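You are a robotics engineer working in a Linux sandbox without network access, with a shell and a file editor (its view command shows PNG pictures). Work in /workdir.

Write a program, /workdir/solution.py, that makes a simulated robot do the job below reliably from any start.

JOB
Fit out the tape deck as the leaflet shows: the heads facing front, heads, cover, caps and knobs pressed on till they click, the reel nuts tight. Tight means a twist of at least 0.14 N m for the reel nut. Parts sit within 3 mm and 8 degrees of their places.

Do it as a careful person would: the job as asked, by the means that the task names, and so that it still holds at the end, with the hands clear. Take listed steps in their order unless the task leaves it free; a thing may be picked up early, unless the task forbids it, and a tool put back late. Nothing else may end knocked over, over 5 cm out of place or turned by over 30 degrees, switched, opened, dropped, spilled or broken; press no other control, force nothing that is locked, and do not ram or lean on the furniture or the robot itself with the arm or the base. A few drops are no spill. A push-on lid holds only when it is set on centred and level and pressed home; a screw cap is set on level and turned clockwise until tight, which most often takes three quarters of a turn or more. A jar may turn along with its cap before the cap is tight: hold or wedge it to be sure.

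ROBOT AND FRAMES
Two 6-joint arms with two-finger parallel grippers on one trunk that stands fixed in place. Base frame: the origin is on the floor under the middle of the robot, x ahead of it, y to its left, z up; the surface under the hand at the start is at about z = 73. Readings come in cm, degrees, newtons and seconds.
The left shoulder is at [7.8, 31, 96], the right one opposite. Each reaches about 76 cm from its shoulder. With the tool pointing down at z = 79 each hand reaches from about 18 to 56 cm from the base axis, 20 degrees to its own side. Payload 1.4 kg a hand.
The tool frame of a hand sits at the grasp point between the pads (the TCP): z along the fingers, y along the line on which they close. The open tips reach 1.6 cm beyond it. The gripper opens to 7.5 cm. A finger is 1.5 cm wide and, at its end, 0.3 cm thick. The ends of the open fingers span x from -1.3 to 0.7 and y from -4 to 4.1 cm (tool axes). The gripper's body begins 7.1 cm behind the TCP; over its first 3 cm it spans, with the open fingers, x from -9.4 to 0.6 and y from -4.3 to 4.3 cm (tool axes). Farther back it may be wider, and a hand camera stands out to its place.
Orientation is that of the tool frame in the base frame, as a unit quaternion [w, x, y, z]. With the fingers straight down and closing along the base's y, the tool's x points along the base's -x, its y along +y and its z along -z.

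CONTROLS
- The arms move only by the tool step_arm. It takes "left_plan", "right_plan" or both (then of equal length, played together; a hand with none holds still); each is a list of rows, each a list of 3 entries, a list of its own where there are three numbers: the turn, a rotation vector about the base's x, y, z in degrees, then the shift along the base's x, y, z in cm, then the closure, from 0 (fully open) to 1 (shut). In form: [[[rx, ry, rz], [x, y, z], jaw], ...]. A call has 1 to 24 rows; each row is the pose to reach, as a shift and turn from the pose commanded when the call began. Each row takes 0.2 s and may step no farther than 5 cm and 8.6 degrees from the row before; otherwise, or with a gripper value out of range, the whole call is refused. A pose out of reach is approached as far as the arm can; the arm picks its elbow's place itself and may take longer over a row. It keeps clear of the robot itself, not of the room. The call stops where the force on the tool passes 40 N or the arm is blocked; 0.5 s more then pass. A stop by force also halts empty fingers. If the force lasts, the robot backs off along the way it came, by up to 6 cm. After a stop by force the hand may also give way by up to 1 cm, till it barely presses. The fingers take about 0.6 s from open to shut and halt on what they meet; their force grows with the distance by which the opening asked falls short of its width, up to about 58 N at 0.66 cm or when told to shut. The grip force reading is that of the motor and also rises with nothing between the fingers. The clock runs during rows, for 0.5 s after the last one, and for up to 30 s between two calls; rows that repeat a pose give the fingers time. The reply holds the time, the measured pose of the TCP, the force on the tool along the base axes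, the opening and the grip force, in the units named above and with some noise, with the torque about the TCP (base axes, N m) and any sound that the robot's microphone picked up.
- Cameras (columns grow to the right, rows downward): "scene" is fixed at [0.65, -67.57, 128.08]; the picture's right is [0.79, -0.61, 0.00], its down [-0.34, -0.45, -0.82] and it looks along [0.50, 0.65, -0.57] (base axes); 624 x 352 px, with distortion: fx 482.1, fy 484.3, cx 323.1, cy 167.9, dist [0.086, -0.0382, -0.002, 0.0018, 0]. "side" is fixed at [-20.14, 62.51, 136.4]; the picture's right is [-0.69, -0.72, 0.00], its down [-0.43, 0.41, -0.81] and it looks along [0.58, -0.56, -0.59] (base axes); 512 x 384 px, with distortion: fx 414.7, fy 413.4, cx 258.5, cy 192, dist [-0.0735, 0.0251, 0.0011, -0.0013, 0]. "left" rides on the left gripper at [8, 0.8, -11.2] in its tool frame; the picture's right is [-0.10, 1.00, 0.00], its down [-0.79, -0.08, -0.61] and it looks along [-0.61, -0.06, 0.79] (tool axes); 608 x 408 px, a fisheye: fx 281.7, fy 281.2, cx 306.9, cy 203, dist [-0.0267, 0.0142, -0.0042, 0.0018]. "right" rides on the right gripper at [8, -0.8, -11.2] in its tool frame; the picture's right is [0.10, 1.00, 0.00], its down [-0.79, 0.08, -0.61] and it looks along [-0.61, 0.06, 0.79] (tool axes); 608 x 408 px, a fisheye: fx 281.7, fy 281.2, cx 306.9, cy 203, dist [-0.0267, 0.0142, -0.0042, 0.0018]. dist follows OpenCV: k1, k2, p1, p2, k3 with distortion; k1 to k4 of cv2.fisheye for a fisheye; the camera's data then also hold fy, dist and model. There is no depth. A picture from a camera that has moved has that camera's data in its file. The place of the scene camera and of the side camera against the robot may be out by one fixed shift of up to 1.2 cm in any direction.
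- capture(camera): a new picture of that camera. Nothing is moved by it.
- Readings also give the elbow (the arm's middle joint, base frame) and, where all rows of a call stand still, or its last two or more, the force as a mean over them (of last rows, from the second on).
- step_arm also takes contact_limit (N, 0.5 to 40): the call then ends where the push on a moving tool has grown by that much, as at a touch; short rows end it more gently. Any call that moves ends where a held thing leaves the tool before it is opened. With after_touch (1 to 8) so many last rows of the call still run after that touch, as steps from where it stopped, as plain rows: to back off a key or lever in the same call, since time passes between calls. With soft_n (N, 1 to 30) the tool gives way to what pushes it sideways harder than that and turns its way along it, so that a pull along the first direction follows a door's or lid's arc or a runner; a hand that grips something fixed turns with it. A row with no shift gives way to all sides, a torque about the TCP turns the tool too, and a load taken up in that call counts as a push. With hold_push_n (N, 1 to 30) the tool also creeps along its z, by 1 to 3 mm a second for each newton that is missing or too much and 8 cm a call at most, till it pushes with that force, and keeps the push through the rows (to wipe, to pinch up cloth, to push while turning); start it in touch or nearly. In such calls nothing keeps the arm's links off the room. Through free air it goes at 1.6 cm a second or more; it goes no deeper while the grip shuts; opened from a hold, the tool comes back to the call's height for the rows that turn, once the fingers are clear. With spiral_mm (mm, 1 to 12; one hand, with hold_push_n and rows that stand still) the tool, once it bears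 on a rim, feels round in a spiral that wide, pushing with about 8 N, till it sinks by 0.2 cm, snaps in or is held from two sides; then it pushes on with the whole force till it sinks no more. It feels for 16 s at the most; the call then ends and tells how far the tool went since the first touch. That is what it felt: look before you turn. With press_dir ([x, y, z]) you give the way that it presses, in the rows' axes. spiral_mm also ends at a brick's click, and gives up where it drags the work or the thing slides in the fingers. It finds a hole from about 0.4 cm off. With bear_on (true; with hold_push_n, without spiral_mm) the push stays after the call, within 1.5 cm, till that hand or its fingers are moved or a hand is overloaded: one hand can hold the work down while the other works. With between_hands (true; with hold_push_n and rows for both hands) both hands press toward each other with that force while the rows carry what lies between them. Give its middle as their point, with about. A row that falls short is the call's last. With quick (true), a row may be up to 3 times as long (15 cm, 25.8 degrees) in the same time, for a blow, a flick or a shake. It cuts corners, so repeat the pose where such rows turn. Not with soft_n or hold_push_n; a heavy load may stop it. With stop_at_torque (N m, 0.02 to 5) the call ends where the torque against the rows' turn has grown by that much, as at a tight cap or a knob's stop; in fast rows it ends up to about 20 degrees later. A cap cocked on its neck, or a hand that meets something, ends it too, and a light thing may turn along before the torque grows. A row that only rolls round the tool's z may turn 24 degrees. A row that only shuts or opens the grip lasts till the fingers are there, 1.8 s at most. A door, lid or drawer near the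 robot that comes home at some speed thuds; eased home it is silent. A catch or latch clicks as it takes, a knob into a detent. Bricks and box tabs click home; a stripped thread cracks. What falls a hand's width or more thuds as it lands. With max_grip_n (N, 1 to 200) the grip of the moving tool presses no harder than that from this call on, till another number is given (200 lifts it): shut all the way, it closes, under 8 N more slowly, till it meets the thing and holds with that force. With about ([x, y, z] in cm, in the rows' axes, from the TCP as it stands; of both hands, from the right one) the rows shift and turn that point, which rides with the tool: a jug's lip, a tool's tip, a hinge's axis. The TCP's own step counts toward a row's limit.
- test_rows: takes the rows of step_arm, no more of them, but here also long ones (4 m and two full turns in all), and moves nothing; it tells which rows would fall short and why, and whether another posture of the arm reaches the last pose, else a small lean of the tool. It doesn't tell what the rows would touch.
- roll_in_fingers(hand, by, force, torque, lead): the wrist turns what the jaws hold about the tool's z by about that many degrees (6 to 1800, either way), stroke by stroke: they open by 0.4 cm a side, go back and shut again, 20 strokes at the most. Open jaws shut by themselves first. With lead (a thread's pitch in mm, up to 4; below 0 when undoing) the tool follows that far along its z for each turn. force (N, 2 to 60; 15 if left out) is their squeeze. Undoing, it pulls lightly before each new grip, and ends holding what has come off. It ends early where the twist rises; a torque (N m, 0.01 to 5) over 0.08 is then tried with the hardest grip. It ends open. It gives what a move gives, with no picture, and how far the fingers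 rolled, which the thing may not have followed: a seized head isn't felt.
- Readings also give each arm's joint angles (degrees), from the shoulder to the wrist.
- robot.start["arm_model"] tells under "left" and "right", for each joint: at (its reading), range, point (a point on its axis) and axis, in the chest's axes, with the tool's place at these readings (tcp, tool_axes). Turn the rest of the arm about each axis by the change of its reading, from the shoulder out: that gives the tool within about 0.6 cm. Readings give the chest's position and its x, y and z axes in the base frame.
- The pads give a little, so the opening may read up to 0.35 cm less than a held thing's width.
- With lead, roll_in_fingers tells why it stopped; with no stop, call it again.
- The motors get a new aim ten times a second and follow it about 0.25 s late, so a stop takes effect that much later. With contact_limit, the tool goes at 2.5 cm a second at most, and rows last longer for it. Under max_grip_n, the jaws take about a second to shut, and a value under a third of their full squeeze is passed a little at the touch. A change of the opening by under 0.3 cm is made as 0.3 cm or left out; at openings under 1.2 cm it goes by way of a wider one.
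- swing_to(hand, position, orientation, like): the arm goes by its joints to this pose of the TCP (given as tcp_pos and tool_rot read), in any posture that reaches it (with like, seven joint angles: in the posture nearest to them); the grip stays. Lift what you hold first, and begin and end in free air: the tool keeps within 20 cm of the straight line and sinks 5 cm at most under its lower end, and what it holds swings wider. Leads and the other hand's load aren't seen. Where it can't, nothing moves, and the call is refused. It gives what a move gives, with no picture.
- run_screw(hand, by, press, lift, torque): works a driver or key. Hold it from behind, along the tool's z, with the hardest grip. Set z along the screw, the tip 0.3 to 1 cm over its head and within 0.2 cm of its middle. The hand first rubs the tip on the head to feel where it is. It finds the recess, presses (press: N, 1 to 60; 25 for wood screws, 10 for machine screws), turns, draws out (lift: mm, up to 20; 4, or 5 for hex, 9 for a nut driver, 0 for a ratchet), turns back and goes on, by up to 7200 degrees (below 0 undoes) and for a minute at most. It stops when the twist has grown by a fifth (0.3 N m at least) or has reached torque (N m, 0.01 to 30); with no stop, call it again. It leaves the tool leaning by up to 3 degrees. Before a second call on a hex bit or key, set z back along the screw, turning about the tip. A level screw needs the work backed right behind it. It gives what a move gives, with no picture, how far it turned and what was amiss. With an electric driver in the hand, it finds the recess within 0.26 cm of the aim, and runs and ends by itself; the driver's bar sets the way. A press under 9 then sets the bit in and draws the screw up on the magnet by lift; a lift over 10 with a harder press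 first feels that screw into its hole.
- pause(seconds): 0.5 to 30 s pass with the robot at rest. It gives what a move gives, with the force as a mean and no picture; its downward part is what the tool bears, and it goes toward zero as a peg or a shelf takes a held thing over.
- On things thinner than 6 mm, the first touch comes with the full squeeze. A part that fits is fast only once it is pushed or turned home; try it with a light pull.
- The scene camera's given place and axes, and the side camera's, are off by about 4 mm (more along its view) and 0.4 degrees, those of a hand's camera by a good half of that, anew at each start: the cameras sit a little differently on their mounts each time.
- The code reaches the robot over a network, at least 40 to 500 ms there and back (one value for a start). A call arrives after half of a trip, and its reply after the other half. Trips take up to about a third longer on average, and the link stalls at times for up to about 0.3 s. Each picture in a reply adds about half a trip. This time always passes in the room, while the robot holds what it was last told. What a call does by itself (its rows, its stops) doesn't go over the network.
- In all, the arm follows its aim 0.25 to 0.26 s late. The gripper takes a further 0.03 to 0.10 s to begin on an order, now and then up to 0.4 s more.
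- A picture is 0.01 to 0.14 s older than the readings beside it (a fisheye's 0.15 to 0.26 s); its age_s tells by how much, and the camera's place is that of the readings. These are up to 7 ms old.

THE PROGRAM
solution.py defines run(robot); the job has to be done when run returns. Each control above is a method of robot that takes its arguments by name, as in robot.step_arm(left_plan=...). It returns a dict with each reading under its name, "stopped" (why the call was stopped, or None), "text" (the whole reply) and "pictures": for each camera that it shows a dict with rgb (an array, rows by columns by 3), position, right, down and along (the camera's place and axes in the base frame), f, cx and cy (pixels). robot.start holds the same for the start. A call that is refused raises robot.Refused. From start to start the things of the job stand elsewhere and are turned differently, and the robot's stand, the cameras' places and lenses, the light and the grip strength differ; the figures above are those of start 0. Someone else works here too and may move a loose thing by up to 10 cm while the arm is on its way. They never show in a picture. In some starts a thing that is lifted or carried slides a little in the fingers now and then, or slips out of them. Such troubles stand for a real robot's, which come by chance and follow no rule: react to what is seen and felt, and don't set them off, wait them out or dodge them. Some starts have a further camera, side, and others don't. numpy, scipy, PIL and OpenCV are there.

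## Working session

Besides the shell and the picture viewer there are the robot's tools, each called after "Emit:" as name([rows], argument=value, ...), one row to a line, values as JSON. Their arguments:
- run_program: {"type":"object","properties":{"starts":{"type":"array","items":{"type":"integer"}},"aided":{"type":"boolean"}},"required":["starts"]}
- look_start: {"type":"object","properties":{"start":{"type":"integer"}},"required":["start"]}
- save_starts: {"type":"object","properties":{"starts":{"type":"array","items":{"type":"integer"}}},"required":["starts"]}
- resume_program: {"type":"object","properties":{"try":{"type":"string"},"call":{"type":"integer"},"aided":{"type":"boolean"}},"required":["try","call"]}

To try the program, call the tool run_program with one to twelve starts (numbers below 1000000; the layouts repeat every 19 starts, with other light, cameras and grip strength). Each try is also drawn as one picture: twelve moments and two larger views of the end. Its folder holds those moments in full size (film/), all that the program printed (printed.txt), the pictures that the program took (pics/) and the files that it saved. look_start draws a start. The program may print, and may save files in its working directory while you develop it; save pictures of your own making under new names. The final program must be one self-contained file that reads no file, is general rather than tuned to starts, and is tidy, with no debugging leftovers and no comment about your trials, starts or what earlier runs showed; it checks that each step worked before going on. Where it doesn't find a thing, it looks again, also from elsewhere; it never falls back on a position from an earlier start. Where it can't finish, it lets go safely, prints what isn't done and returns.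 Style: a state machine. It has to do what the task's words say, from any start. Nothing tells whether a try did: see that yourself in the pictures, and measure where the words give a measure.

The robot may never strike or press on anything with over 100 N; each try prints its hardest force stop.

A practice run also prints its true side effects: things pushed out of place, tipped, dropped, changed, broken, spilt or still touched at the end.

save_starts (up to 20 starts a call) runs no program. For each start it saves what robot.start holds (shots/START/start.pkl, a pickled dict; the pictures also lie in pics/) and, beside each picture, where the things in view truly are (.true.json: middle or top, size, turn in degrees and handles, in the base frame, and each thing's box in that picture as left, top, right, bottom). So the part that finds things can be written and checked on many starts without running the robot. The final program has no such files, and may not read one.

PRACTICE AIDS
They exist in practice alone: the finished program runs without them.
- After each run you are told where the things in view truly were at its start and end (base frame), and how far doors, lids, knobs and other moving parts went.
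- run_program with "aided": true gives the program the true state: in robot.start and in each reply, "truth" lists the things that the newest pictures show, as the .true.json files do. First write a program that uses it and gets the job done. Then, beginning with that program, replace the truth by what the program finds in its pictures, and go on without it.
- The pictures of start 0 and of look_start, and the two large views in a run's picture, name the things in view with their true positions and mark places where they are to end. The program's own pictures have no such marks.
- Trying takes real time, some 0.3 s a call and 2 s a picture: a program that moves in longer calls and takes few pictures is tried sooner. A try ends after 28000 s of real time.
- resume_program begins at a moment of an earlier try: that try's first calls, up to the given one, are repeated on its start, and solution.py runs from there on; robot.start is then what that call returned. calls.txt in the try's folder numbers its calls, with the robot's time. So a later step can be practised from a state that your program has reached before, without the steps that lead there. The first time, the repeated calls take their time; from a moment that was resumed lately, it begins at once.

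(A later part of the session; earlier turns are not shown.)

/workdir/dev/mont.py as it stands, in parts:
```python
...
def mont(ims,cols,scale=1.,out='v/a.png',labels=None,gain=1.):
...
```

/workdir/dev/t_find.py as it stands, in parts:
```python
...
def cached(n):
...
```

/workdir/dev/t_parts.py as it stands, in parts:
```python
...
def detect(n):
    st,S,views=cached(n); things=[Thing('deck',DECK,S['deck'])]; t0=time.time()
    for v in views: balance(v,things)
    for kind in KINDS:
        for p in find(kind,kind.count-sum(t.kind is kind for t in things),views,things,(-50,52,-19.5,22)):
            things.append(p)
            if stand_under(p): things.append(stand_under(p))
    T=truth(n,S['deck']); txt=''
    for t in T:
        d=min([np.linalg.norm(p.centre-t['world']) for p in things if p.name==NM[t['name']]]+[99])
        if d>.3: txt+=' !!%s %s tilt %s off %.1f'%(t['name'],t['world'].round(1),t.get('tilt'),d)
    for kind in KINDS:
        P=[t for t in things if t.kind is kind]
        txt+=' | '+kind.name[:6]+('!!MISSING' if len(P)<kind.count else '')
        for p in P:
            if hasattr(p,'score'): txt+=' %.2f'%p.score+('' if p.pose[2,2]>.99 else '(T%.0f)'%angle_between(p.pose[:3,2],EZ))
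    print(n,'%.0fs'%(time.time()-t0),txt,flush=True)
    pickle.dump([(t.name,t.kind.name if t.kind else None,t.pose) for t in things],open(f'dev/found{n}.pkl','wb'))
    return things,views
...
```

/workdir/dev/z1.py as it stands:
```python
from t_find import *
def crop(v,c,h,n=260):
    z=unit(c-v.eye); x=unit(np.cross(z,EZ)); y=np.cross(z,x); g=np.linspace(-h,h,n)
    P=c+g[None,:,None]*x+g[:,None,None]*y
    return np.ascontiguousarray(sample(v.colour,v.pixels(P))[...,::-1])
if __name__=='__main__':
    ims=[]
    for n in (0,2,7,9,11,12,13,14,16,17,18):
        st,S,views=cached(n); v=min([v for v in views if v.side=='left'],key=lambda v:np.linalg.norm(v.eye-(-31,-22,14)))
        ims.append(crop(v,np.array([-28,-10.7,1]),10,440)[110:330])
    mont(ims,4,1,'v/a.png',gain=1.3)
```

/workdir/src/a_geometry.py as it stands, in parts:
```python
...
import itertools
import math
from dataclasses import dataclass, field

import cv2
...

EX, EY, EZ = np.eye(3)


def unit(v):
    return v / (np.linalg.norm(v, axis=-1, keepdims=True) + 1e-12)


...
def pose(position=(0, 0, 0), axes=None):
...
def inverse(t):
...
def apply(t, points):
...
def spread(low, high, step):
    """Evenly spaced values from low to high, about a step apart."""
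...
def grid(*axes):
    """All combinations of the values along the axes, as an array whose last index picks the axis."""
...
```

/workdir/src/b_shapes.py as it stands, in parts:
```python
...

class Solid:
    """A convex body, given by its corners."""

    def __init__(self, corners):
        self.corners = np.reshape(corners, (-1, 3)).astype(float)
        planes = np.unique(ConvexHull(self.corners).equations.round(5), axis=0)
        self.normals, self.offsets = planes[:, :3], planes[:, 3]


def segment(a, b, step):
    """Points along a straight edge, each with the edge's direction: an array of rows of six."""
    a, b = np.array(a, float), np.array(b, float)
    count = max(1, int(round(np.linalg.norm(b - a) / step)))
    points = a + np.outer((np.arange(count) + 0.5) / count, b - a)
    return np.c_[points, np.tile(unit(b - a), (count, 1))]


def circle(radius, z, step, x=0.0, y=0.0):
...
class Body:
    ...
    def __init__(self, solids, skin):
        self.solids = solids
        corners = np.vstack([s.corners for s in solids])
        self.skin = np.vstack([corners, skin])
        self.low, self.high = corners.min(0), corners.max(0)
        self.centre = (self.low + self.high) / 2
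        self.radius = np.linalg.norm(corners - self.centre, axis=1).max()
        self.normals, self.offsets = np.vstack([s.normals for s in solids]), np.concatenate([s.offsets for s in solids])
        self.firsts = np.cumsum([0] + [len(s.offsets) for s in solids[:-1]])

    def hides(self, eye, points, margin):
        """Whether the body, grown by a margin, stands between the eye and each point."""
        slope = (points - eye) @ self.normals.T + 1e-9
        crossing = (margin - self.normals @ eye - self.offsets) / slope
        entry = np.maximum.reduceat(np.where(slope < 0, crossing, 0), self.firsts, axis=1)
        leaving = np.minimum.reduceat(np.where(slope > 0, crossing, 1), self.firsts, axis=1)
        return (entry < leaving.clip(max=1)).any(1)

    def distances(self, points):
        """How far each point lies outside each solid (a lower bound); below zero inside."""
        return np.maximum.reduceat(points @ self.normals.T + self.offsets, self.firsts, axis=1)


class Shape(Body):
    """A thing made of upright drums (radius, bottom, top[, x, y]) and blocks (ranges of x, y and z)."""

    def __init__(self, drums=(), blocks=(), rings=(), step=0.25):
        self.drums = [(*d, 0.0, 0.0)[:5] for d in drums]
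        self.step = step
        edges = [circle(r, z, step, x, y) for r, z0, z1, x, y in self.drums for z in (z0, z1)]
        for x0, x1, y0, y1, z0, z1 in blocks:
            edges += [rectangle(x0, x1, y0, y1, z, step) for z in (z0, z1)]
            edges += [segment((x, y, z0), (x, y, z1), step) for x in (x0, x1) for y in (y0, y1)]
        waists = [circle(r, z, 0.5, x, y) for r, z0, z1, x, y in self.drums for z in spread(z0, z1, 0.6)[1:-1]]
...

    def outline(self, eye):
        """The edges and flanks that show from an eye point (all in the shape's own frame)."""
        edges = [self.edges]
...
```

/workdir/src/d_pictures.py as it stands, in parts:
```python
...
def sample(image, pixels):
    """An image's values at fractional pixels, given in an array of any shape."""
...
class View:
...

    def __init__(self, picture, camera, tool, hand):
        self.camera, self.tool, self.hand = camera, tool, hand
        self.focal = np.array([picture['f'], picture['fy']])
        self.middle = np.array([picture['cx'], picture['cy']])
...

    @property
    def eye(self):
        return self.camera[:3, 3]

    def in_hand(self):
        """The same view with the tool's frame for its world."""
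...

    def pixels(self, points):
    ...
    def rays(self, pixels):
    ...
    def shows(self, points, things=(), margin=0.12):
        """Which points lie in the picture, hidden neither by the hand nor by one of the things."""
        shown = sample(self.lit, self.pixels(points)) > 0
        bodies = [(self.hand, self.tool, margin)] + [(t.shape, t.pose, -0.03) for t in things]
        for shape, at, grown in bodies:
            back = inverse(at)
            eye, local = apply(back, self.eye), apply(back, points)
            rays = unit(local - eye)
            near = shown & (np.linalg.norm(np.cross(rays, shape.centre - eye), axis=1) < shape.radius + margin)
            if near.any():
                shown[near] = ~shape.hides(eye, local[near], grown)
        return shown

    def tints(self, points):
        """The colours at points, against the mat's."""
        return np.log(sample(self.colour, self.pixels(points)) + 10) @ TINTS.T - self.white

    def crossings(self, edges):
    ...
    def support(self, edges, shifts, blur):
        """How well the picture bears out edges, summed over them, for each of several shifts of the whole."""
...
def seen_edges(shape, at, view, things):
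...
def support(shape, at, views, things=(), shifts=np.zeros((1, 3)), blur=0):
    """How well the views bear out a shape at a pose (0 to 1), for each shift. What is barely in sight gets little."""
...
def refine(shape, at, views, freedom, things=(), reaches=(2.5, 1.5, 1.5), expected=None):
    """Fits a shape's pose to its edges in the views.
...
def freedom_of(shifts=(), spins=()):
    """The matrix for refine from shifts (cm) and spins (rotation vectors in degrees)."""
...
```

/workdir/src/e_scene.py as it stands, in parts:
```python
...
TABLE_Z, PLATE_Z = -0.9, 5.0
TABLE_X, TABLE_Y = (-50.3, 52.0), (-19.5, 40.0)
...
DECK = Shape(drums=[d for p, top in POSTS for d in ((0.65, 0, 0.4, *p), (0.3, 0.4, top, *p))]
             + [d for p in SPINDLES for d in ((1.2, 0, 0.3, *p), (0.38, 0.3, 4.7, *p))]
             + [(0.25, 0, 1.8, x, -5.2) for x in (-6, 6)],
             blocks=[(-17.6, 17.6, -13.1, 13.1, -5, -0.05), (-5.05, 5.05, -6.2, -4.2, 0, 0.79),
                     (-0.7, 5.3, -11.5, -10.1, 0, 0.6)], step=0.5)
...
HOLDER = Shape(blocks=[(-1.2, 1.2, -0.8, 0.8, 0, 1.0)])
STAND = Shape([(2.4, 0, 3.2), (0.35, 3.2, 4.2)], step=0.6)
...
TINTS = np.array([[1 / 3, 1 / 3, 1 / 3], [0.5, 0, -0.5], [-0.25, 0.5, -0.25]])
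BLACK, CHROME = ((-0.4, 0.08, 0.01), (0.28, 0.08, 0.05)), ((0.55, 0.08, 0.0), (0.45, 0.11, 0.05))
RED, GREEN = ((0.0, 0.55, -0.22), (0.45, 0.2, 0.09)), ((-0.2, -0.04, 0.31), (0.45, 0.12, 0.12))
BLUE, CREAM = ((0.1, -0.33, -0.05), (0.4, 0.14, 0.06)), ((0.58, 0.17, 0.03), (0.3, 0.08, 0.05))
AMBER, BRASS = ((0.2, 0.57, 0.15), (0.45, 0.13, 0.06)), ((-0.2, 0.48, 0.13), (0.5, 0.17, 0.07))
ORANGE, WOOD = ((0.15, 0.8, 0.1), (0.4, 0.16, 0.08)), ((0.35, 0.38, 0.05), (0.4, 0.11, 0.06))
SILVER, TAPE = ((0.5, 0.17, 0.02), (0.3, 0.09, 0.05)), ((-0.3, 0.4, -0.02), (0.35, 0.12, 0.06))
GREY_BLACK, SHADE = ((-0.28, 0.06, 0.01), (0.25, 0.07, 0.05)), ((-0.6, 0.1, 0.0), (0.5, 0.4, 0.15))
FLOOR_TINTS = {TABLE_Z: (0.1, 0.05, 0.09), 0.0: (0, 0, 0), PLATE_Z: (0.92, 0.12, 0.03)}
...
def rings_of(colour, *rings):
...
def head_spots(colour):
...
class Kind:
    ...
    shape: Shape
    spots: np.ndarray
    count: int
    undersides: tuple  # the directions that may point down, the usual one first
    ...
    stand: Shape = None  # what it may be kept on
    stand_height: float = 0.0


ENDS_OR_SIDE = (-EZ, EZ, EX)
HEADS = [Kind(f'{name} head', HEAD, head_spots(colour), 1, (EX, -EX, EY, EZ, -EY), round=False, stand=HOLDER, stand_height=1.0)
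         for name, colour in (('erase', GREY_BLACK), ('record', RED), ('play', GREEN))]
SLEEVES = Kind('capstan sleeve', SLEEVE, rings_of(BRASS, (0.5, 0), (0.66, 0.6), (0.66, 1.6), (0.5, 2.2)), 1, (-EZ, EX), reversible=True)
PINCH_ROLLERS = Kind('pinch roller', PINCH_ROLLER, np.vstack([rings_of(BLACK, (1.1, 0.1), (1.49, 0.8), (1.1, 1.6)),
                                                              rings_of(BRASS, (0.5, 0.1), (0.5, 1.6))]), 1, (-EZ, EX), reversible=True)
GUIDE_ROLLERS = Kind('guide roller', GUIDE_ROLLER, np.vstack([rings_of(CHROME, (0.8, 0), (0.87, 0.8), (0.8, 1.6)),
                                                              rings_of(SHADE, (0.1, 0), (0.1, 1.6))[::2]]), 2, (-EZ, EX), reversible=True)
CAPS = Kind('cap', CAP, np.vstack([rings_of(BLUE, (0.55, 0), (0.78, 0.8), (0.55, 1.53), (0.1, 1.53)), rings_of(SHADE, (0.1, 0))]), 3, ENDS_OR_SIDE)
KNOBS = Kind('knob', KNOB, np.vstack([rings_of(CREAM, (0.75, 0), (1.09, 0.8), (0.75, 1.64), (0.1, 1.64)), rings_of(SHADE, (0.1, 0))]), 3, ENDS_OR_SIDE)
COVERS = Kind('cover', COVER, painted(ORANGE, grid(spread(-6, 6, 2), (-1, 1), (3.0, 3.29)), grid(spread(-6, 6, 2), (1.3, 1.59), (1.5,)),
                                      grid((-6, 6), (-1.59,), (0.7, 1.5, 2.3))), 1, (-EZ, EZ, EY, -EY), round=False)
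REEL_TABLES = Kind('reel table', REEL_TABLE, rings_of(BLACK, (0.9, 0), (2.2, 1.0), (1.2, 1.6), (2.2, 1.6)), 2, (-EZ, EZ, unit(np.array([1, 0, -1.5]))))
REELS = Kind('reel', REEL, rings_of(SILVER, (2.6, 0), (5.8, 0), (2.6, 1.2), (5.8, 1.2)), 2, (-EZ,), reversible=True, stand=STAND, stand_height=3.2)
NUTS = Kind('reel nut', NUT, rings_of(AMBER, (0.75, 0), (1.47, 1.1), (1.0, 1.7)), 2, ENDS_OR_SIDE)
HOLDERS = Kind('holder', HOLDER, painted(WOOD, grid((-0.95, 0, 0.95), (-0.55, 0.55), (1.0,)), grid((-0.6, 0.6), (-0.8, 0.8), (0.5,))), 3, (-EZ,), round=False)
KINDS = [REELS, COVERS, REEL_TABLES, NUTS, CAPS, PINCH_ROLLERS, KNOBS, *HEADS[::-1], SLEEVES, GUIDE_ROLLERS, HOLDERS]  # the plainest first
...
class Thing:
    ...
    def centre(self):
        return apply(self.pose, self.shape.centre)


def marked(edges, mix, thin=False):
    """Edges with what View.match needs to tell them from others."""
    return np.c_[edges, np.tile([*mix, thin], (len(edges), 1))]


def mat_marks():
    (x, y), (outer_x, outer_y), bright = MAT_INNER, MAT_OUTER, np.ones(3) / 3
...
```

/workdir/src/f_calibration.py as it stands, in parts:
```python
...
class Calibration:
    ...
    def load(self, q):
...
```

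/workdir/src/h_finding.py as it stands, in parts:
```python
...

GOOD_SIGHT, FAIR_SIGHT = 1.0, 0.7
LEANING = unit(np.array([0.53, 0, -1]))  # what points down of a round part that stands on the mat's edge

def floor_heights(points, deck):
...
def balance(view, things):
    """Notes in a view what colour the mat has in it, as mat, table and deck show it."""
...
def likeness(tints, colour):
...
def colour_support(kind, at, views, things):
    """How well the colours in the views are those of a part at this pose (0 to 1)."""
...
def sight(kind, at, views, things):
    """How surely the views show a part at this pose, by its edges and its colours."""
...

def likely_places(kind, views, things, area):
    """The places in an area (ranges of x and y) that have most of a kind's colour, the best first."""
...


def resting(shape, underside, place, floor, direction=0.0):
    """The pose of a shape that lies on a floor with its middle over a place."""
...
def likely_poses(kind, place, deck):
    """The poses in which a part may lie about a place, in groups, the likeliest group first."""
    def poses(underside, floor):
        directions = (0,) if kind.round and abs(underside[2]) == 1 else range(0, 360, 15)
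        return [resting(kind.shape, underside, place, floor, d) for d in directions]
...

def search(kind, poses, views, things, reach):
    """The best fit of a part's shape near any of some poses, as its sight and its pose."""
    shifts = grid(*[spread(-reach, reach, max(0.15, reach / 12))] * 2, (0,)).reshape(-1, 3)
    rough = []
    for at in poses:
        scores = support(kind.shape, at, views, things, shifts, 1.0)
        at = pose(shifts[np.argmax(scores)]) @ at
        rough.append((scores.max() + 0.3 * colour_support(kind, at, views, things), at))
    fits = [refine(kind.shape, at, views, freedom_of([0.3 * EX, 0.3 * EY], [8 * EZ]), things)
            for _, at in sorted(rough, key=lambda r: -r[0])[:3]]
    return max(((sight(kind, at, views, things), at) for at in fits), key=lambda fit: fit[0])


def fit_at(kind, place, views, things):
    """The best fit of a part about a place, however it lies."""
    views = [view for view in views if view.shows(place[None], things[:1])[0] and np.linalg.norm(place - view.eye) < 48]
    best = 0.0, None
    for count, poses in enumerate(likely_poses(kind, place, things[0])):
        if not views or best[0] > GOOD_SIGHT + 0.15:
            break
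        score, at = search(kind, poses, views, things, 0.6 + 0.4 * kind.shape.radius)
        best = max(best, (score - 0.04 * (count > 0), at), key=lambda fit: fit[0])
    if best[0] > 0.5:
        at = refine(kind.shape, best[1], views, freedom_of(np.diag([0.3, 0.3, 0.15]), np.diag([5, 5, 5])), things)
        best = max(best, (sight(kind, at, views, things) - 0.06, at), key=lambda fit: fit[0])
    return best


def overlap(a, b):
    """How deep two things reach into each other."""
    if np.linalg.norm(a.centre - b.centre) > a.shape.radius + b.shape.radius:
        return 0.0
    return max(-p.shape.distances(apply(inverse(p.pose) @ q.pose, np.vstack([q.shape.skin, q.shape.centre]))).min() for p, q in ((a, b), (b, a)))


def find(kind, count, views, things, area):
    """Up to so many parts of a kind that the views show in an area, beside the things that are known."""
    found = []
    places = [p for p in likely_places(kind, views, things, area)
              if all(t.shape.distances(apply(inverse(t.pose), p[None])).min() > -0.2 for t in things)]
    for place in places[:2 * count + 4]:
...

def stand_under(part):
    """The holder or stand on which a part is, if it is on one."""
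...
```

```bash
cd /workdir; python - <<'E'
import re
s=open('src/a_geometry.py').read()
s=s.replace('''def unit(v):
    return v / (np.linalg.norm(v, axis=-1, keepdims=True) + 1e-12)
''','''def length(v):
    return np.sqrt(np.einsum('...k,...k', v, v))


def unit(v):
    return v / (length(v)[..., None] + 1e-12)


def cross(a, b):
    return a[..., (1, 2, 0)] * b[..., (2, 0, 1)] - a[..., (2, 0, 1)] * b[..., (1, 2, 0)]
''')
open('src/a_geometry.py','w').write(s)
import glob
for f in glob.glob('src/*.py'):
    s=open(f).read()
    s=s.replace('np.cross(','cross(')
    s=re.sub(r'np\.linalg\.norm\(([^()]*(?:\([^()]*(?:\([^()]*\)[^()]*)*\)[^()]*)*), axis=(?:1|2|-1)\)',r'length(\1)',s)
    s=re.sub(r'np\.linalg\.norm\((?![^\n]*keepdims)',r'length(',s)
    open(f,'w').write(s)
s=open('src/d_pictures.py').read()
a=s.index("        shown = sample(self.lit"); b=s.index("    def tints")
s=s[:a]+'''        shown = sample(self.lit, self.pixels(points)) > 0
        for thing in [self.hand] + self.blockers(points[shown], things):
            if shown.any():
                shown[shown] = ~thing.hides(self.eye, points[shown], margin if thing is self.hand else -0.03)
        return shown

    def blockers(self, points, things):
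        """Those of the things that may stand in the way to some of the points."""
        if not len(things) or not len(points):
            return []
        centres, radii = np.array([t.centre for t in things]) - self.eye, np.array([t.shape.radius for t in things])
        ahead = np.minimum(centres @ unit(points - self.eye).T, length(points - self.eye))
        return list(itertools.compress(things, length(centres) ** 2 - ahead.max(1).clip(0) ** 2 < radii ** 2))

'''+s[b:]
s=s.replace('''    def __init__(self, picture, camera, tool, hand):
        self.camera, self.tool, self.hand = camera, tool, hand
''','''    def __init__(self, picture, camera, tool, fingers):
        self.camera, self.tool, self.fingers = camera, tool, fingers
''').replace('''    def in_hand(self):''','''    @property
    def hand(self):
        return Thing('hand', self.fingers, self.tool)

    def in_hand(self):''').replace('''        for thing in [self.hand] + self.blockers(points[shown], things):
            if shown.any():
                shown[shown] = ~thing.hides(self.eye, points[shown], margin if thing is self.hand else -0.03)
''','''        for thing, grown in [(self.hand, margin)] + [(t, -0.03) for t in self.blockers(points[shown], things)]:
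            shown[shown] = ~thing.hides(self.eye, points[shown], grown)
''').replace("ahead = np.minimum(centres @ unit(points - self.eye).T, length(points - self.eye))","ahead = centres @ unit(points - self.eye).T").replace("return list(itertools.compress(things, length(centres) ** 2 - ahead.max(1).clip(0) ** 2 < radii ** 2))","in_line = length(centres) ** 2 - ahead.max(1).clip(0) ** 2 < radii ** 2\n        return list(itertools.compress(things, in_line & (length(centres) - radii < length(points - self.eye).max())))")
open('src/d_pictures.py','w').write(s)
s=open('src/e_scene.py').read()
s=s.replace('''        return apply(self.pose, self.shape.centre)
''','''        return apply(self.pose, self.shape.centre)

    def hides(self, eye, points, margin):
        back = inverse(self.pose)
        return self.shape.hides(apply(back, eye), apply(back, points), margin)

    def distances(self, points):
        return self.shape.distances(apply(inverse(self.pose), points))
''')
open('src/e_scene.py','w').write(s)
s=open('src/b_shapes.py').read()
a=s.index("class Solid"); b=s.index("def segment")
s=s[:a]+'''class Solid:
    """A convex body, given by its corners."""

    def __init__(self, corners):
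        self.corners = np.reshape(corners, (-1, 3)).astype(float)
        planes = np.unique(ConvexHull(self.corners).equations.round(5), axis=0)
        self.normals, self.offsets = planes[:, :3], planes[:, 3]


'''+s[b:]
s=s.replace('''        slope = (points - eye) @ self.normals.T + 1e-9
        crossing = (margin - self.normals @ eye - self.offsets) / slope
        entry = np.maximum.reduceat(np.where(slope < 0, crossing, 0), self.firsts, axis=1)
        leaving = np.minimum.reduceat(np.where(slope > 0, crossing, 1), self.firsts, axis=1)
        return (entry < leaving.clip(max=1)).any(1)
''','''        hidden, rays = np.zeros(len(points), bool), points - eye
        centres = self.balls[:, :3] - eye
        in_line = length(centres) ** 2 - (unit(rays) @ centres.T) ** 2 < (self.balls[:, 3] + margin) ** 2
        for k in np.nonzero(in_line.any(0))[0]:
            solid, near = self.solids[k], in_line[:, k]
            slope = solid.normals @ rays[near].T + 1e-9
            crossing = (margin - solid.normals @ eye - solid.offsets)[:, None] / slope
            hidden[near] |= np.where(slope < 0, crossing, 0).max(0) < np.where(slope > 0, crossing, 1).min(0).clip(max=1)
        return hidden
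''')
s=s.replace('''        self.normals, self.offsets = np.vstack([s.normals for s in solids]), np.concatenate([s.offsets for s in solids])
        self.firsts = np.cumsum([0] + [len(s.offsets) for s in solids[:-1]])
''','''        self.balls = np.array([np.r_[s.corners.mean(0), length(s.corners - s.corners.mean(0)).max()] for s in solids])
''')
s=s.replace('''
    def distances(self, points):
        """How far each point lies outside each solid (a lower bound); below zero inside."""
        return np.maximum.reduceat(points @ self.normals.T + self.offsets, self.firsts, axis=1)
''','')
s=s.replace('''        self.step = step
''','''        self.blocks, self.step = np.reshape(blocks, (-1, 3, 2)), step
''')
s=s.replace('''    def outline(self, eye):''','''    def distances(self, points):
        """How far each point lies from the shape; below zero inside."""
        (x, y, z), nearest = points.T, np.inf
        beyond = [[np.hypot(x - a, y - b) - radius, np.maximum(z0 - z, z - z1)] for radius, z0, z1, a, b in self.drums]
        beyond += [np.maximum(ends[:, 0] - points, points - ends[:, 1]).T for ends in self.blocks]
        for gaps in map(np.array, beyond):
            nearest = np.minimum(nearest, length(gaps.clip(min=0).T) + gaps.max(0).clip(max=0))
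        return nearest

    def outline(self, eye):''')
open('src/b_shapes.py','w').write(s)
E
grep -n "linalg.norm\|cross(" src/*.py | cut -c1-190
```

```text
src/a_geometry.py:27:def cross(a, b):
src/a_geometry.py:50:    return turn(unit(cross(a, b)), angle_between(a, b))
src/c_kinematics.py:16:    return np.arctan2(cross(a, b) @ axis, np.sum(a * b, axis=-1) - (a @ axis) * (b @ axis))
src/c_kinematics.py:50:        q5 = (np.arcsin(np.clip(pointing @ pitch, -1, 1)) - np.arcsin(roll @ pitch)) * np.sign(cross(yaw, roll) @ pitch)
src/c_kinematics.py:71:        moments = cross(centres[None] - points[:, None], -EZ) * LINK_MASSES[:, None] * 0.0981
src/d_pictures.py:52:        bent = np.linalg.norm(m, axis=-1, keepdims=True) + 1e-9
src/d_pictures.py:107:        return unit(cross(self.rays(found), edges[:, 3:6])), np.minimum(1, peaks[best] / 0.15)
src/d_pictures.py:179:                jacobian = np.c_[slope, cross(points - apply(at, shape.centre), slope)] @ freedom
src/f_calibration.py:10:    return cross(np.eye(3), v)
src/f_calibration.py:42:        joints = np.vstack([cross(axes, eye - points).T, axes.T])
src/f_calibration.py:116:        jacobian = -np.c_[slope, cross(edges[:, :3] - own.eye, slope)]
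src/f_calibration.py:145:        facing_away = np.sum((view.eye - MAT_EDGE[:, :3]) * cross(MAT_EDGE[:, 3:6], EZ), axis=1) < -1
src/f_calibration.py:169:            by_deck = np.c_[slope[:, :2], cross(points - deck_at[:3, 3], slope)[:, 2]] * of_deck[used, None]
src/f_calibration.py:170:            jacobian = np.c_[-slope, -cross(points - view.eye, slope), by_deck]
src/f_calibration.py:201:    outward = band * cross(outline[:, 3:], EZ)
src/f_calibration.py:235:    across = 0.8 * cross(rim[:, 3:], EZ)
```

```bash
cd /workdir; python - <<'E'
s=open('src/h_finding.py').read()
a=s.index("def likely_places"); b=s.index("def resting")
s=s[:a]+s[b:]
a=s.index("def search"); b=s.index("def stand_under")
s=s[:a]+'''def search(kind, poses, views, things, reach):
    """The best fit of a part's shape near any of some poses, as its sight and its pose."""
    shifts = grid(*[spread(-reach, reach, max(0.15, reach / 12))] * 2, (0,)).reshape(-1, 3)
    rough = []
    for at in poses:
        scores = support(kind.shape, at, views[:2], things, shifts, 1.0)
        at = pose(shifts[np.argmax(scores)]) @ at
        rough.append((scores.max() + 0.3 * colour_support(kind, at, views[:2], things), at))
    fits = [refine(kind.shape, at, views, freedom_of([0.3 * EX, 0.3 * EY], [8 * EZ]), things)
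            for _, at in sorted(rough, key=first, reverse=True)[:2]]
    return max(((sight(kind, at, views, things), at) for at in fits), key=first)


def best_views(place, radius, views, things):
    """The three views that show the most of a place."""
    points = place + np.vstack([circle(radius, z, radius / 2)[:, :3] for z in (-0.5, 0.3)])
    merits = [(view.shows(points, things).mean() ** 2 / length(place - view.eye), view) for view in views]
    return [view for merit, view in sorted(merits, key=first, reverse=True)[:3] if merit > 0.005]


def fit_at(kind, place, views, things):
    """The best fit of a part about a place, however it lies."""
    views = best_views(place, kind.shape.high[0], views, things)
    around = place + circle(kind.shape.radius + 1.5, 0, 1.0)[:, :3]
    near = [t for t in things if any(view.blockers(around, [t]) for view in views)]
    best = 0.0, None
    for count, poses in enumerate(likely_poses(kind, place, things[0])):
        if not views or best[0] > kind.plain + 0.15:
            break
        score, at = search(kind, poses, views, near, 0.6 + 0.4 * kind.shape.radius)
        best = max(best, (score - 0.04 * (count > 0), at), key=first)
    if best[0] > 0.5:
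        at = refine(kind.shape, best[1], views, freedom_of(np.diag([0.3, 0.3, 0.15]), np.diag([5, 5, 5])), near)
        best = max(best, (sight(kind, at, views, near) - 0.06, at), key=first)
    return best


def overlap(a, b):
    """How deep two things reach into each other."""
    if length(a.centre - b.centre) > a.shape.radius + b.shape.radius:
        return 0.0
    return max(-p.distances(apply(q.pose, np.vstack([q.shape.skin, q.shape.centre]))).min() for p, q in ((a, b), (b, a)))


class Survey:
    """Views of the table, laid onto level grids at the heights where parts show their colours."""

    STEP, HEIGHTS = 0.3, (1.2, 2.4, 4.2)

    def __init__(self, views, things):
        self.views, self.things, self.layers = views, [], []
        places = grid(np.arange(*TABLE_X, self.STEP), np.arange(TABLE_Y[0], 22, self.STEP), (0,))[:, :, 0]
        self.size, places = places.shape[:2], places.reshape(-1, 3)
        for height in self.HEIGHTS:
            points = places + np.outer(floor_heights(places, things[0]) + height, EZ)
            for view in views:
                cells = np.nonzero(length(points - view.eye) < 42)[0]
                cells = cells[view.shows(points[cells], margin=0.3)]
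                self.layers.append((height, view, cells, points[cells], view.tints(points[cells]), length(points[cells] - view.eye) ** -2))
        self.places, self.floors = places, floor_heights(places, things[0])
        for thing in things:
            self.add(thing)

    def add(self, thing):
        """Takes a thing as known: what it covers in the views tells nothing about others."""
        self.things.append(thing)
        for _, view, _, points, _, weights in self.layers:
            near = length(points - thing.centre) < thing.shape.radius + 6
            weights[near] *= ~thing.hides(view.eye, view.eye + (points[near] - view.eye) * (1 if thing.shape is DECK else 1.1), 0.05)

    def likely_places(self, kind):
        """The places that have most of a kind's colour, the best first."""
        size, places = min(kind.shape.high[:2]) / self.STEP, []
        for level in {min(self.HEIGHTS, key=lambda h: abs(z + 0.75 * kind.shape.high[2] - h)) for z in (0, kind.stand_height)}:
            colour, total = np.zeros(len(self.places)), np.full(len(self.places), 2e-4)
            for height, _, cells, _, tints, weights in self.layers:
                if height == level:
                    colour[cells] += weights * likeness(tints, kind.spots[0, 3:])
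                    total[cells] += weights
            inner, outer = (cv2.GaussianBlur((colour / total).reshape(self.size), (0, 0), f * size) for f in (0.6, 1.6))
            blobs = cv2.GaussianBlur(inner - outer, (0, 0), max(0.1, 0.4 * (kind.shape.high[0] / self.STEP - size)))
            peaks = ((blobs == cv2.dilate(blobs, np.ones((9, 9)))) & (blobs > 0.03)).ravel()
            places += zip(blobs.ravel()[peaks], self.places[peaks] + np.outer(self.floors[peaks] + level, EZ))
        return [place for _, place in sorted(places, key=first, reverse=True)
                if all(t.distances(place[None])[0] > 0 for t in self.things)]

    def find(self, kind, count):
        """Up to so many more parts of a kind, and the stands they are on."""
        found = []
        for place in self.likely_places(kind)[:2 * count + 4]:
            if sum(score > kind.plain for score, _ in found) >= count:
                break
            if all(part.distances(place[None])[0] > 0 for score, part in found if score > kind.plain):
                score, at = fit_at(kind, place, self.views, self.things)
                found += [(score, Thing(kind.name, kind.shape, at, kind))] if score > 0.7 * kind.plain else []
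        chosen = []
        for score, part in sorted(found, key=first, reverse=True):
            if sum(t.kind is kind for t in chosen) < count and all(overlap(part, other) < 0.3 for other in self.things):
                part.score = score
                for thing in filter(None, (part, stand_under(part))):
                    chosen.append(thing)
                    self.add(thing)
        return chosen


'''+s[b:]
s=s.replace("GOOD_SIGHT, FAIR_SIGHT = 1.0, 0.7\n","").replace("range(0, 360, 15)","range(0, 360, 20)").replace("[::6]","[::9]")
s=s.replace("group += poses(LEANING, TABLE_Z)[::9]","group += [resting(kind.shape, LEANING, place, TABLE_Z, d) for d in range(0, 360, 90)]")
open('src/h_finding.py','w').write(s)
s=open('src/a_geometry.py').read()
s=s.replace('''EX, EY, EZ = np.eye(3)
''','''EX, EY, EZ = np.eye(3)
first = operator.itemgetter(0)
''').replace("import math\n","import math\nimport operator\n")
open('src/a_geometry.py','w').write(s)
s=open('src/e_scene.py').read()
s=s.replace("    stand_height: float = 0.0\n","    stand_height: float = 0.0\n    plain: float = 1.05  # the sight that leaves no doubt\n").replace("stand=HOLDER, stand_height=1.0)","stand=HOLDER, stand_height=1.0, plain=0.85)")
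open('src/e_scene.py','w').write(s)
s=open('dev/t_parts.py').read()
a=s.index("    for kind in KINDS:\n        for p in find"); b=s.index("    T=truth")
s=s[:a]+'''    sv=Survey(views,things)
    for kind in KINDS: sv.find(kind,kind.count-sum(t.kind is kind for t in sv.things))
    things=sv.things
'''+s[b:]
open('dev/t_parts.py','w').write(s)
E
(timeout 500 python dev/t_parts.py 0 1 2 3 > /tmp/a.txt 2>&1 &) ; timeout 500 python dev/t_parts.py 7 8 9 12; cat /tmp/a.txt
```

```text
7 13s  !!full tape reel [-35.5   7.8   3.8] tilt 0 off 71.0 !!guide roller [-36.5 -18.    0.2] tilt 90 off 60.2 | reel!!MISSING 1.68 | cover 1.31 | reel t 1.53 1.30 | reel n 1.45 1.42 | cap 1.41 1.37 1.27 | pinch  1.51 | knob 1.47 1.40 1.30 | play h 0.91 | record 0.94(T90) | erase  0.87 | capsta 1.29 | guide !!MISSING 1.36 | holder 0.99
8 12s  | reel 1.64 1.59 | cover 0.97 | reel t 1.53 1.49 | reel n 1.44 1.24 | cap 1.38 1.37 1.29 | pinch  1.45 | knob 1.51 1.48 1.44 | play h 0.99 | record 1.14 | erase  0.98 | capsta 1.04 | guide  1.48 1.02 | holder
9 19s  !!guide roller [-34.8 -16.5   0.3] tilt 27 off 31.8 !!pinch roller [28.2 -0.   0.8] tilt 0 off 99.0 | reel 1.51 1.45 | cover 1.24(T91) | reel t 1.59 1.33 | reel n 1.41 1.22 | cap 1.39 1.35 1.25 | pinch !!MISSING | knob 1.39 1.32 1.27 | play h 0.95 | record 1.06 | erase  0.70(T90) | capsta 1.01 | guide !!MISSING 1.13 | holder 1.01
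12 15s  !!reel table [-19.2  12.    0.8] tilt 0 off 0.3 !!full tape reel [-35.4   8.3   3.8] tilt 0 off 0.4 !!empty tape reel [35.6  7.7  3.8] tilt 0 off 0.4 !!guide roller [-45.9 -11.3  -0.1] tilt 0 off 92.5 !!guide roller [45.9 -0.1 -0.1] tilt 0 off 0.5 !!pinch roller [27.4 -3.1  0.8] tilt 0 off 99.0 !!capstan sleeve [ 36.5 -13.2   1.1] tilt 0 off 0.3 !!control knob [-33.8  -4.2   0.8] tilt 0 off 0.3 !!control knob [-41.   -5.2   0.8] tilt 0 off 0.4 | reel 1.61 1.54 | cover 0.81 | reel t 1.48 1.36 | reel n 1.48 1.22 | cap 1.43 1.31 1.30 | pinch !!MISSING | knob 1.54 1.47 1.43 | play h 0.88(T90) | record 1.08 | erase  0.95 | capsta 1.12 | guide !!MISSING 1.33 | holder 1.22
0 13s  !!guide roller [ 30.7 -16.7   0.3] tilt 28 off 0.4 !!pinch roller [23.3  8.8  0.8] tilt 0 off 99.0 | reel 1.68 1.51 | cover 0.77 | reel t 1.58 1.29 | reel n 1.45 1.27 | cap 1.36 1.34 1.31 | pinch !!MISSING | knob 1.49 1.47 1.39 | play h 0.97 | record 0.86(T90) | erase  0.90 | capsta 1.11 | guide  1.19 0.96 | holder 1.19
1 13s  !!guide roller [-38.3 -17.7  -0.1] tilt 0 off 83.8 !!pinch roller [23.2 -3.8  0.8] tilt 0 off 99.0 | reel 1.67 1.50 | cover 0.83(T91) | reel t 1.44 1.37 | reel n 1.43 1.40 | cap 1.39 1.32 1.26 | pinch !!MISSING | knob 1.44 1.42 1.35 | play h 0.99 | record 1.17 | erase  0.92 | capsta 1.16 | guide !!MISSING 1.15 | holder
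2 18s  !!guide roller [-25.9 -17.   -0.1] tilt 0 off 49.7 !!pinch roller [32.9 -7.8  0.8] tilt 0 off 99.0 | reel 1.58 1.35 | cover 0.81 | reel t 1.56 1.51 | reel n 1.46 1.29 | cap 1.36 1.33 1.07 | pinch !!MISSING | knob 1.36 1.20 1.17 | play h 0.89 | record 0.90 | erase !!MISSING | capsta 1.23 | guide !!MISSING 1.46 | holder 0.77
3 10s  | reel 1.52 1.51 | cover 1.29(T89) | reel t 1.65 1.58 | reel n 1.47 1.43 | cap 1.45 1.43 1.35 | pinch  1.42 | knob 1.57 1.50 1.38 | play h 0.93 | record 1.18 | erase  0.95 | capsta 1.21 | guide  1.35 0.96(T28) | holder
```

```bash
cd /workdir; cat > dev/dbg2.py <<'E'
from col import *
from z1 import crop
ims=[]
for n,kind,c in ((0,PINCH_ROLLERS,(23.3,8.8,.8)),(9,PINCH_ROLLERS,(28.2,0,.8)),(1,COVERS,(40,-7.5,2)),(2,HEADS[0],(-22,-10,1)),(7,REELS,(-35.5,7.8,3.8)),(1,GUIDE_ROLLERS,(-38.3,-17.7,0))):
    st,S,views=cached(n); things=[Thing('deck',DECK,S['deck'])]
    for v in views: balance(v,things)
    K={k.name:k for k in KINDS}
    for nm,kn,p in pickle.load(open(f'dev/found{n}.pkl','rb'))[1:]:
        if kn and kn!=kind.name and kn!='holder': things.append(Thing(nm,K[kn].shape,p,K[kn]))
    sv=Survey(views,things); P=sv.likely_places(kind); c=np.array(c)
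    print(n,kind.name,np.array(P[:6]).round(1).tolist())
    s,at=fit_at(kind,c,views,things); print(s,at[:3,3] if at is not None else None)
    for v in (best_views(c,kind.shape.high[0],views,things)+views)[:2]:
        ims.append(crop(v,c,kind.shape.radius*1.3+2,260)); print('   tint',v.tints(c+circle(.8*min(kind.shape.high[:2]),.7,1)[:,:3])[:3].round(2).tolist())
mont(ims,4,1,'v/a.png',gain=1.5)
E
python dev/dbg2.py
```

```text
0 pinch roller [[29.5, -13.8, 1.2], [-40.1, 2.4, 1.2], [33.1, 2.7, 1.2], [-18.8, 10.5, 1.2], [-19.1, 3.0, 1.2], [-19.4, -9.6, 1.2]]
1.393717824086658 [23.25  8.84 -0.1 ]
   tint [[-0.73, 0.07, -0.01], [-0.68, 0.07, 0.01], [-0.66, 0.09, 0.01]]
   tint [[-0.61, 0.04, -0.02], [-0.54, 0.05, -0.0], [-0.47, 0.05, 0.0]]
9 pinch roller [[-40.4, 2.4, 1.2], [32.2, 3.3, 1.2], [0.4, -14.4, 1.2], [9.7, -14.1, 1.2], [-19.4, -9.6, 1.2], [-19.1, 9.9, 1.2]]
1.418921228739999 [28.17  0.06 -0.1 ]
   tint [[-0.67, 0.08, 0.01], [-0.71, 0.08, 0.0], [-0.74, 0.11, 0.0]]
   tint [[-0.42, 0.06, -0.0], [-0.44, 0.08, 0.0], [-0.54, 0.07, 0.0]]
1 cover [[40.3, -10.8, 2.4], [40.6, -3.6, 2.4]]
1.015061470269796 [38.86 -7.63  1.56]
   tint [[0.26, 0.87, 0.11], [0.22, 0.93, 0.14], [0.2, 0.94, 0.14]]
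   tint [[0.26, 0.79, 0.07], [0.25, 0.81, 0.08], [0.23, 0.83, 0.09]]
2 erase head [[-25.1, -12.0, 2.4], [-24.8, -11.1, 1.2], [30.4, -14.7, 2.4], [-19.1, -3.3, 1.2], [27.7, -14.7, 2.4], [30.4, -14.4, 1.2]]
0.4252726812401718 [-21.49 -11.48   0.98]
   tint [[0.14, -0.03, -0.0], [0.17, -0.03, 0.01], [0.15, -0.03, -0.0]]
   tint [[0.21, 0.11, 0.01], [0.07, -0.02, -0.01], [0.11, -0.03, -0.0]]
7 reel [[35.5, 8.4, 4.2], [37.9, 11.1, 1.2], [-35.0, 14.1, 1.2], [-34.7, 9.0, 4.2], [11.8, -7.8, 6.2], [-10.7, -8.1, 6.2]]
1.5005739402387883 [-35.5   8.    3.2]
   tint [[-0.21, 0.44, -0.03], [-0.45, 0.35, -0.01], [0.64, 0.18, 0.02]]
   tint [[-0.25, 0.42, -0.02], [-0.18, 0.3, -0.0], [0.63, 0.14, 0.03]]
1 guide roller [[45.7, -11.7, 0.3], [-24.5, 21.9, 0.3], [-40.4, -14.1, 1.2], [-29.6, 13.2, 1.2], [-16.1, 9.6, 6.2], [-16.1, -11.7, 6.2]]
1.0566784126956683 [-38.31 -17.72  -0.9 ]
   tint [[0.59, 0.25, -0.08], [0.61, 0.26, -0.08], [0.63, 0.26, -0.09]]
   tint [[0.78, 0.2, -0.07], [0.76, 0.23, -0.09], [0.76, 0.22, -0.09]]
```

View /workdir/v/a.png

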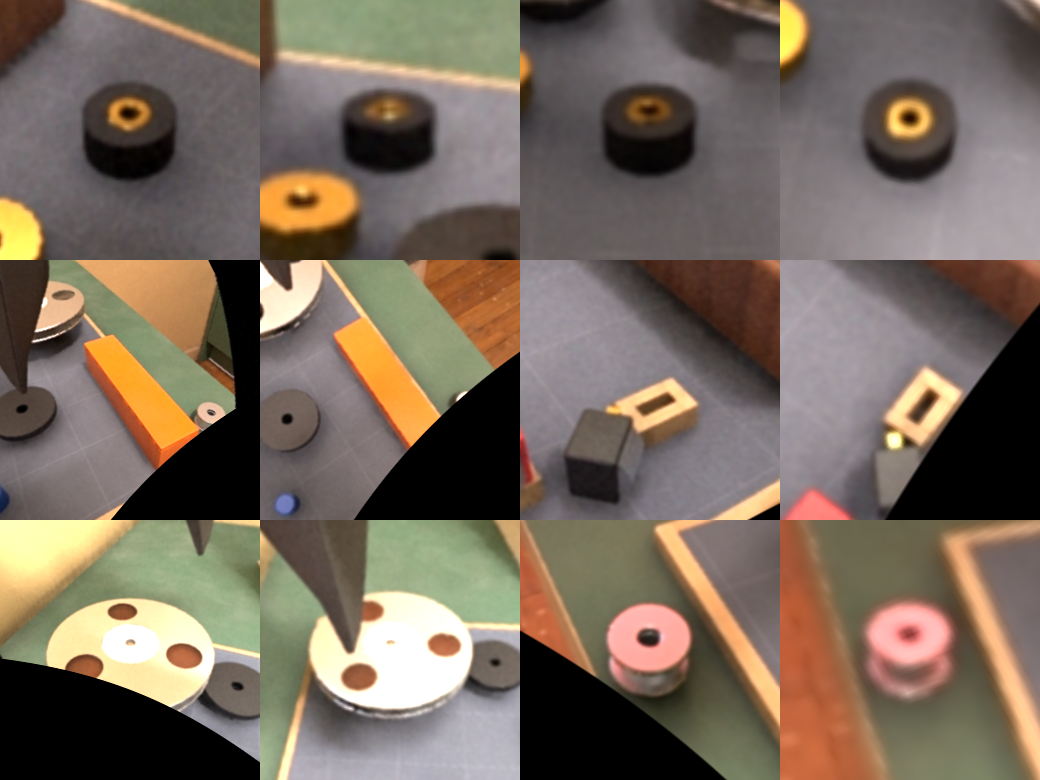

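```bash
cd /workdir; python - <<'E'
s=open('src/h_finding.py').read()
s=s.replace("range(0, 360, 20)","np.arange(0, 360, min(20, 40 / kind.shape.radius))")
s=s.replace('''def fit_at(kind, place, views, things):
    """The best fit of a part about a place, however it lies."""''','''def fit_at(kind, place, views, things, ways=9):
    """The best fit of a part about a place, in any of the so many likeliest ways to lie."""''')
s=s.replace("for count, poses in enumerate(likely_poses(kind, place, things[0])):","for count, poses in zip(range(ways), likely_poses(kind, place, things[0])):")
s=s.replace("size, places = min(kind.shape.high[:2]) / self.STEP, []","size, places = kind.shape.high[:2].mean() / self.STEP, []")
s=s.replace("likeness(tints, kind.spots[0, 3:])","np.max([likeness(tints, np.ravel(c)) for c in kind.colours], axis=0)")
s=s.replace('''            blobs = cv2.GaussianBlur(inner - outer, (0, 0), max(0.1, 0.4 * (kind.shape.high[0] / self.STEP - size)))
''','''            blobs = inner - outer
''')
a=s.index("        found = []\n        for place in self.likely"); b=s.index("        chosen = []")
s=s[:a]+'''        found, places = [], self.likely_places(kind)
        for place, ways in [(p, 1) for p in places[:3 * count + 5]] + [(p, 9) for p in places[:2 * count + 4]]:
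            plain = [part for score, part in found if score > kind.plain]
            if len(plain) < count and all(part.distances(place[None])[0] > 1 for part in plain):
                score, at = fit_at(kind, place, self.views, self.things, ways)
                found += [(score, Thing(kind.name, kind.shape, at, kind))] if score > 0.7 * kind.plain else []
'''+s[b:]
open('src/h_finding.py','w').write(s)
s=open('src/e_scene.py').read()
s=s.replace("    spots: np.ndarray\n","    colours: list  # those that catch the eye\n    spots: np.ndarray\n")
s=s.replace("HEAD, head_spots(colour)","HEAD, [colour], head_spots(colour)").replace("SLEEVE, rings_of(BRASS","SLEEVE, [BRASS], rings_of(BRASS").replace("PINCH_ROLLER, np.vstack([rings_of(BLACK","PINCH_ROLLER, [RUBBER, BRASS], np.vstack([rings_of(RUBBER")
s=s.replace("GUIDE_ROLLER, np.vstack","GUIDE_ROLLER, [CHROME], np.vstack").replace("CAP, np.vstack","CAP, [BLUE], np.vstack").replace("KNOB, np.vstack","KNOB, [CREAM], np.vstack").replace("COVER, painted","COVER, [ORANGE], painted").replace("REEL_TABLE, rings_of","REEL_TABLE, [BLACK], rings_of").replace("REEL, rings_of","REEL, [SILVER], rings_of").replace("NUT, rings_of","NUT, [AMBER], rings_of").replace("HOLDER, painted","HOLDER, [WOOD], painted")
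s=s.replace("((0.55, 0.08, 0.0), (0.45, 0.11, 0.05))","((0.6, 0.12, -0.01), (0.42, 0.16, 0.08))")
s=s.replace("GREY_BLACK, SHADE =","RUBBER = (-0.6, 0.07, 0.0), (0.24, 0.08, 0.05)\nGREY_BLACK, SHADE =")
open('src/e_scene.py','w').write(s)
E
(timeout 500 python dev/t_parts.py 0 1 2 3 > /tmp/a.txt 2>&1 &) ; timeout 500 python dev/t_parts.py 7 8 9 12; sleep 5; cat /tmp/a.txt
cat > dev/dbg3.py <<'E'
from col import *
from z1 import crop
def overlay(v,c,h,things,n=260,gain=1.):
    im=np.clip(crop(v,c,h,n)*gain,0,255); z=unit(c-v.eye); x=unit(cross(z,EZ)); y=cross(z,x)
    for t in things:
        P=seen_edges(t.shape,t.pose,v,())[:,:3]-v.eye; P=P*(length(c-v.eye)/(P@z))[:,None]
        for a,b in zip(P@x,P@y): cv2.circle(im,(int((a+h)/2/h*(n-1)),int((b+h)/2/h*(n-1))),1,(0,255,0) if 'play' not in t.name else (255,0,255),-1)
    return im
K={k.name:k for k in KINDS}
def found(n): return [Thing(nm,DECK if nm=='deck' else K[kn].shape if kn else STAND,p,K.get(kn)) for nm,kn,p in pickle.load(open(f'/workdir/dev/found{n}.pkl','rb'))]
if __name__=='__main__':
  ims=[]
  for n in map(int,sys.argv[1:]):
    st,S,views=cached(n); T=found(n)
    for t in T:
        if 'head' in t.name:
            v=best_views(t.centre,1,views,T[:1])[0]; ims+=[overlay(v,t.centre,2.6,[],200,1.5),overlay(v,t.centre,2.6,[t],200,1.5)]
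  mont(ims,6,1,'v/a.png')
E
python dev/dbg3.py 0 7 9 12
```

```text
7 13s  !!full tape reel [-35.5   7.8   3.8] tilt 0 off 71.0 !!guide roller [-36.5 -18.    0.2] tilt 90 off 60.2 | reel!!MISSING 1.68 | cover 1.38 | reel t 1.53 1.30 | reel n 1.45 1.42 | cap 1.41 1.37 1.27 | pinch  1.45 | knob 1.47 1.40 1.30 | play h 0.90 | record 0.93(T90) | erase  0.85 | capsta 1.29 | guide !!MISSING 1.36 | holder 0.99
8 8s  | reel 1.64 1.59 | cover 1.46 | reel t 1.53 1.49 | reel n 1.44 1.24 | cap 1.38 1.37 1.29 | pinch  1.44 | knob 1.51 1.48 1.44 | play h 0.98 | record 1.13 | erase  0.97 | capsta 1.04 | guide  1.47 1.09 | holder
9 21s  !!guide roller [-34.8 -16.5   0.3] tilt 27 off 31.8 | reel 1.51 1.45 | cover 1.35 | reel t 1.59 1.33 | reel n 1.41 1.22 | cap 1.39 1.35 1.25 | pinch  1.41 | knob 1.39 1.32 1.27 | play h 0.94 | record 1.05 | erase  0.69(T90) | capsta 1.01 | guide !!MISSING 1.13 | holder 1.01
12 9s  !!reel table [-19.2  12.    0.8] tilt 0 off 0.3 !!full tape reel [-35.4   8.3   3.8] tilt 0 off 0.4 !!empty tape reel [35.6  7.7  3.8] tilt 0 off 0.4 !!guide roller [-45.9 -11.3  -0.1] tilt 0 off 0.4 !!guide roller [45.9 -0.1 -0.1] tilt 0 off 0.5 !!pinch roller [27.4 -3.1  0.8] tilt 0 off 0.3 !!capstan sleeve [ 36.5 -13.2   1.1] tilt 0 off 0.3 !!control knob [-33.8  -4.2   0.8] tilt 0 off 0.3 !!control knob [-41.   -5.2   0.8] tilt 0 off 0.4 | reel 1.61 1.54 | cover 1.49 | reel t 1.48 1.36 | reel n 1.48 1.22 | cap 1.43 1.31 1.30 | pinch  1.51 | knob 1.54 1.47 1.43 | play h 0.88(T90) | record 1.07 | erase  0.94 | capsta 1.13 | guide  1.49 1.32 | holder 1.22
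0 12s  !!guide roller [ 30.7 -16.7   0.3] tilt 28 off 0.4 | reel 1.68 1.51 | cover 1.41 | reel t 1.58 1.29 | reel n 1.45 1.27 | cap 1.36 1.34 1.31 | pinch  1.45 | knob 1.49 1.47 1.39 | play h 0.96 | record 0.86(T90) | erase  0.88 | capsta 1.11 | guide  1.19 0.94 | holder 1.19
1 8s  !!guide roller [-38.3 -17.7  -0.1] tilt 0 off 32.9 | reel 1.67 1.50 | cover 1.25 | reel t 1.44 1.37 | reel n 1.43 1.40 | cap 1.39 1.32 1.26 | pinch  1.44 | knob 1.44 1.42 1.35 | play h 0.98 | record 1.16 | erase  0.91 | capsta 1.16 | guide  1.34 0.81(T31) | holder
2 20s  !!guide roller [-25.9 -17.   -0.1] tilt 0 off 49.7 | reel 1.58 1.35 | cover 1.34 | reel t 1.56 1.51 | reel n 1.46 1.29 | cap 1.36 1.33 1.07 | pinch  1.53 | knob 1.36 1.20 1.17 | play h 0.88 | record 0.89 | erase !!MISSING | capsta 1.23 | guide !!MISSING 1.46 | holder 0.77
3 8s  | reel 1.52 1.51 | cover 1.44 | reel t 1.65 1.58 | reel n 1.47 1.43 | cap 1.45 1.43 1.35 | pinch  1.37 | knob 1.57 1.50 1.38 | play h 0.92 | record 1.16 | erase  0.93 | capsta 1.21 | guide  1.39 0.94(T28) | holder
```

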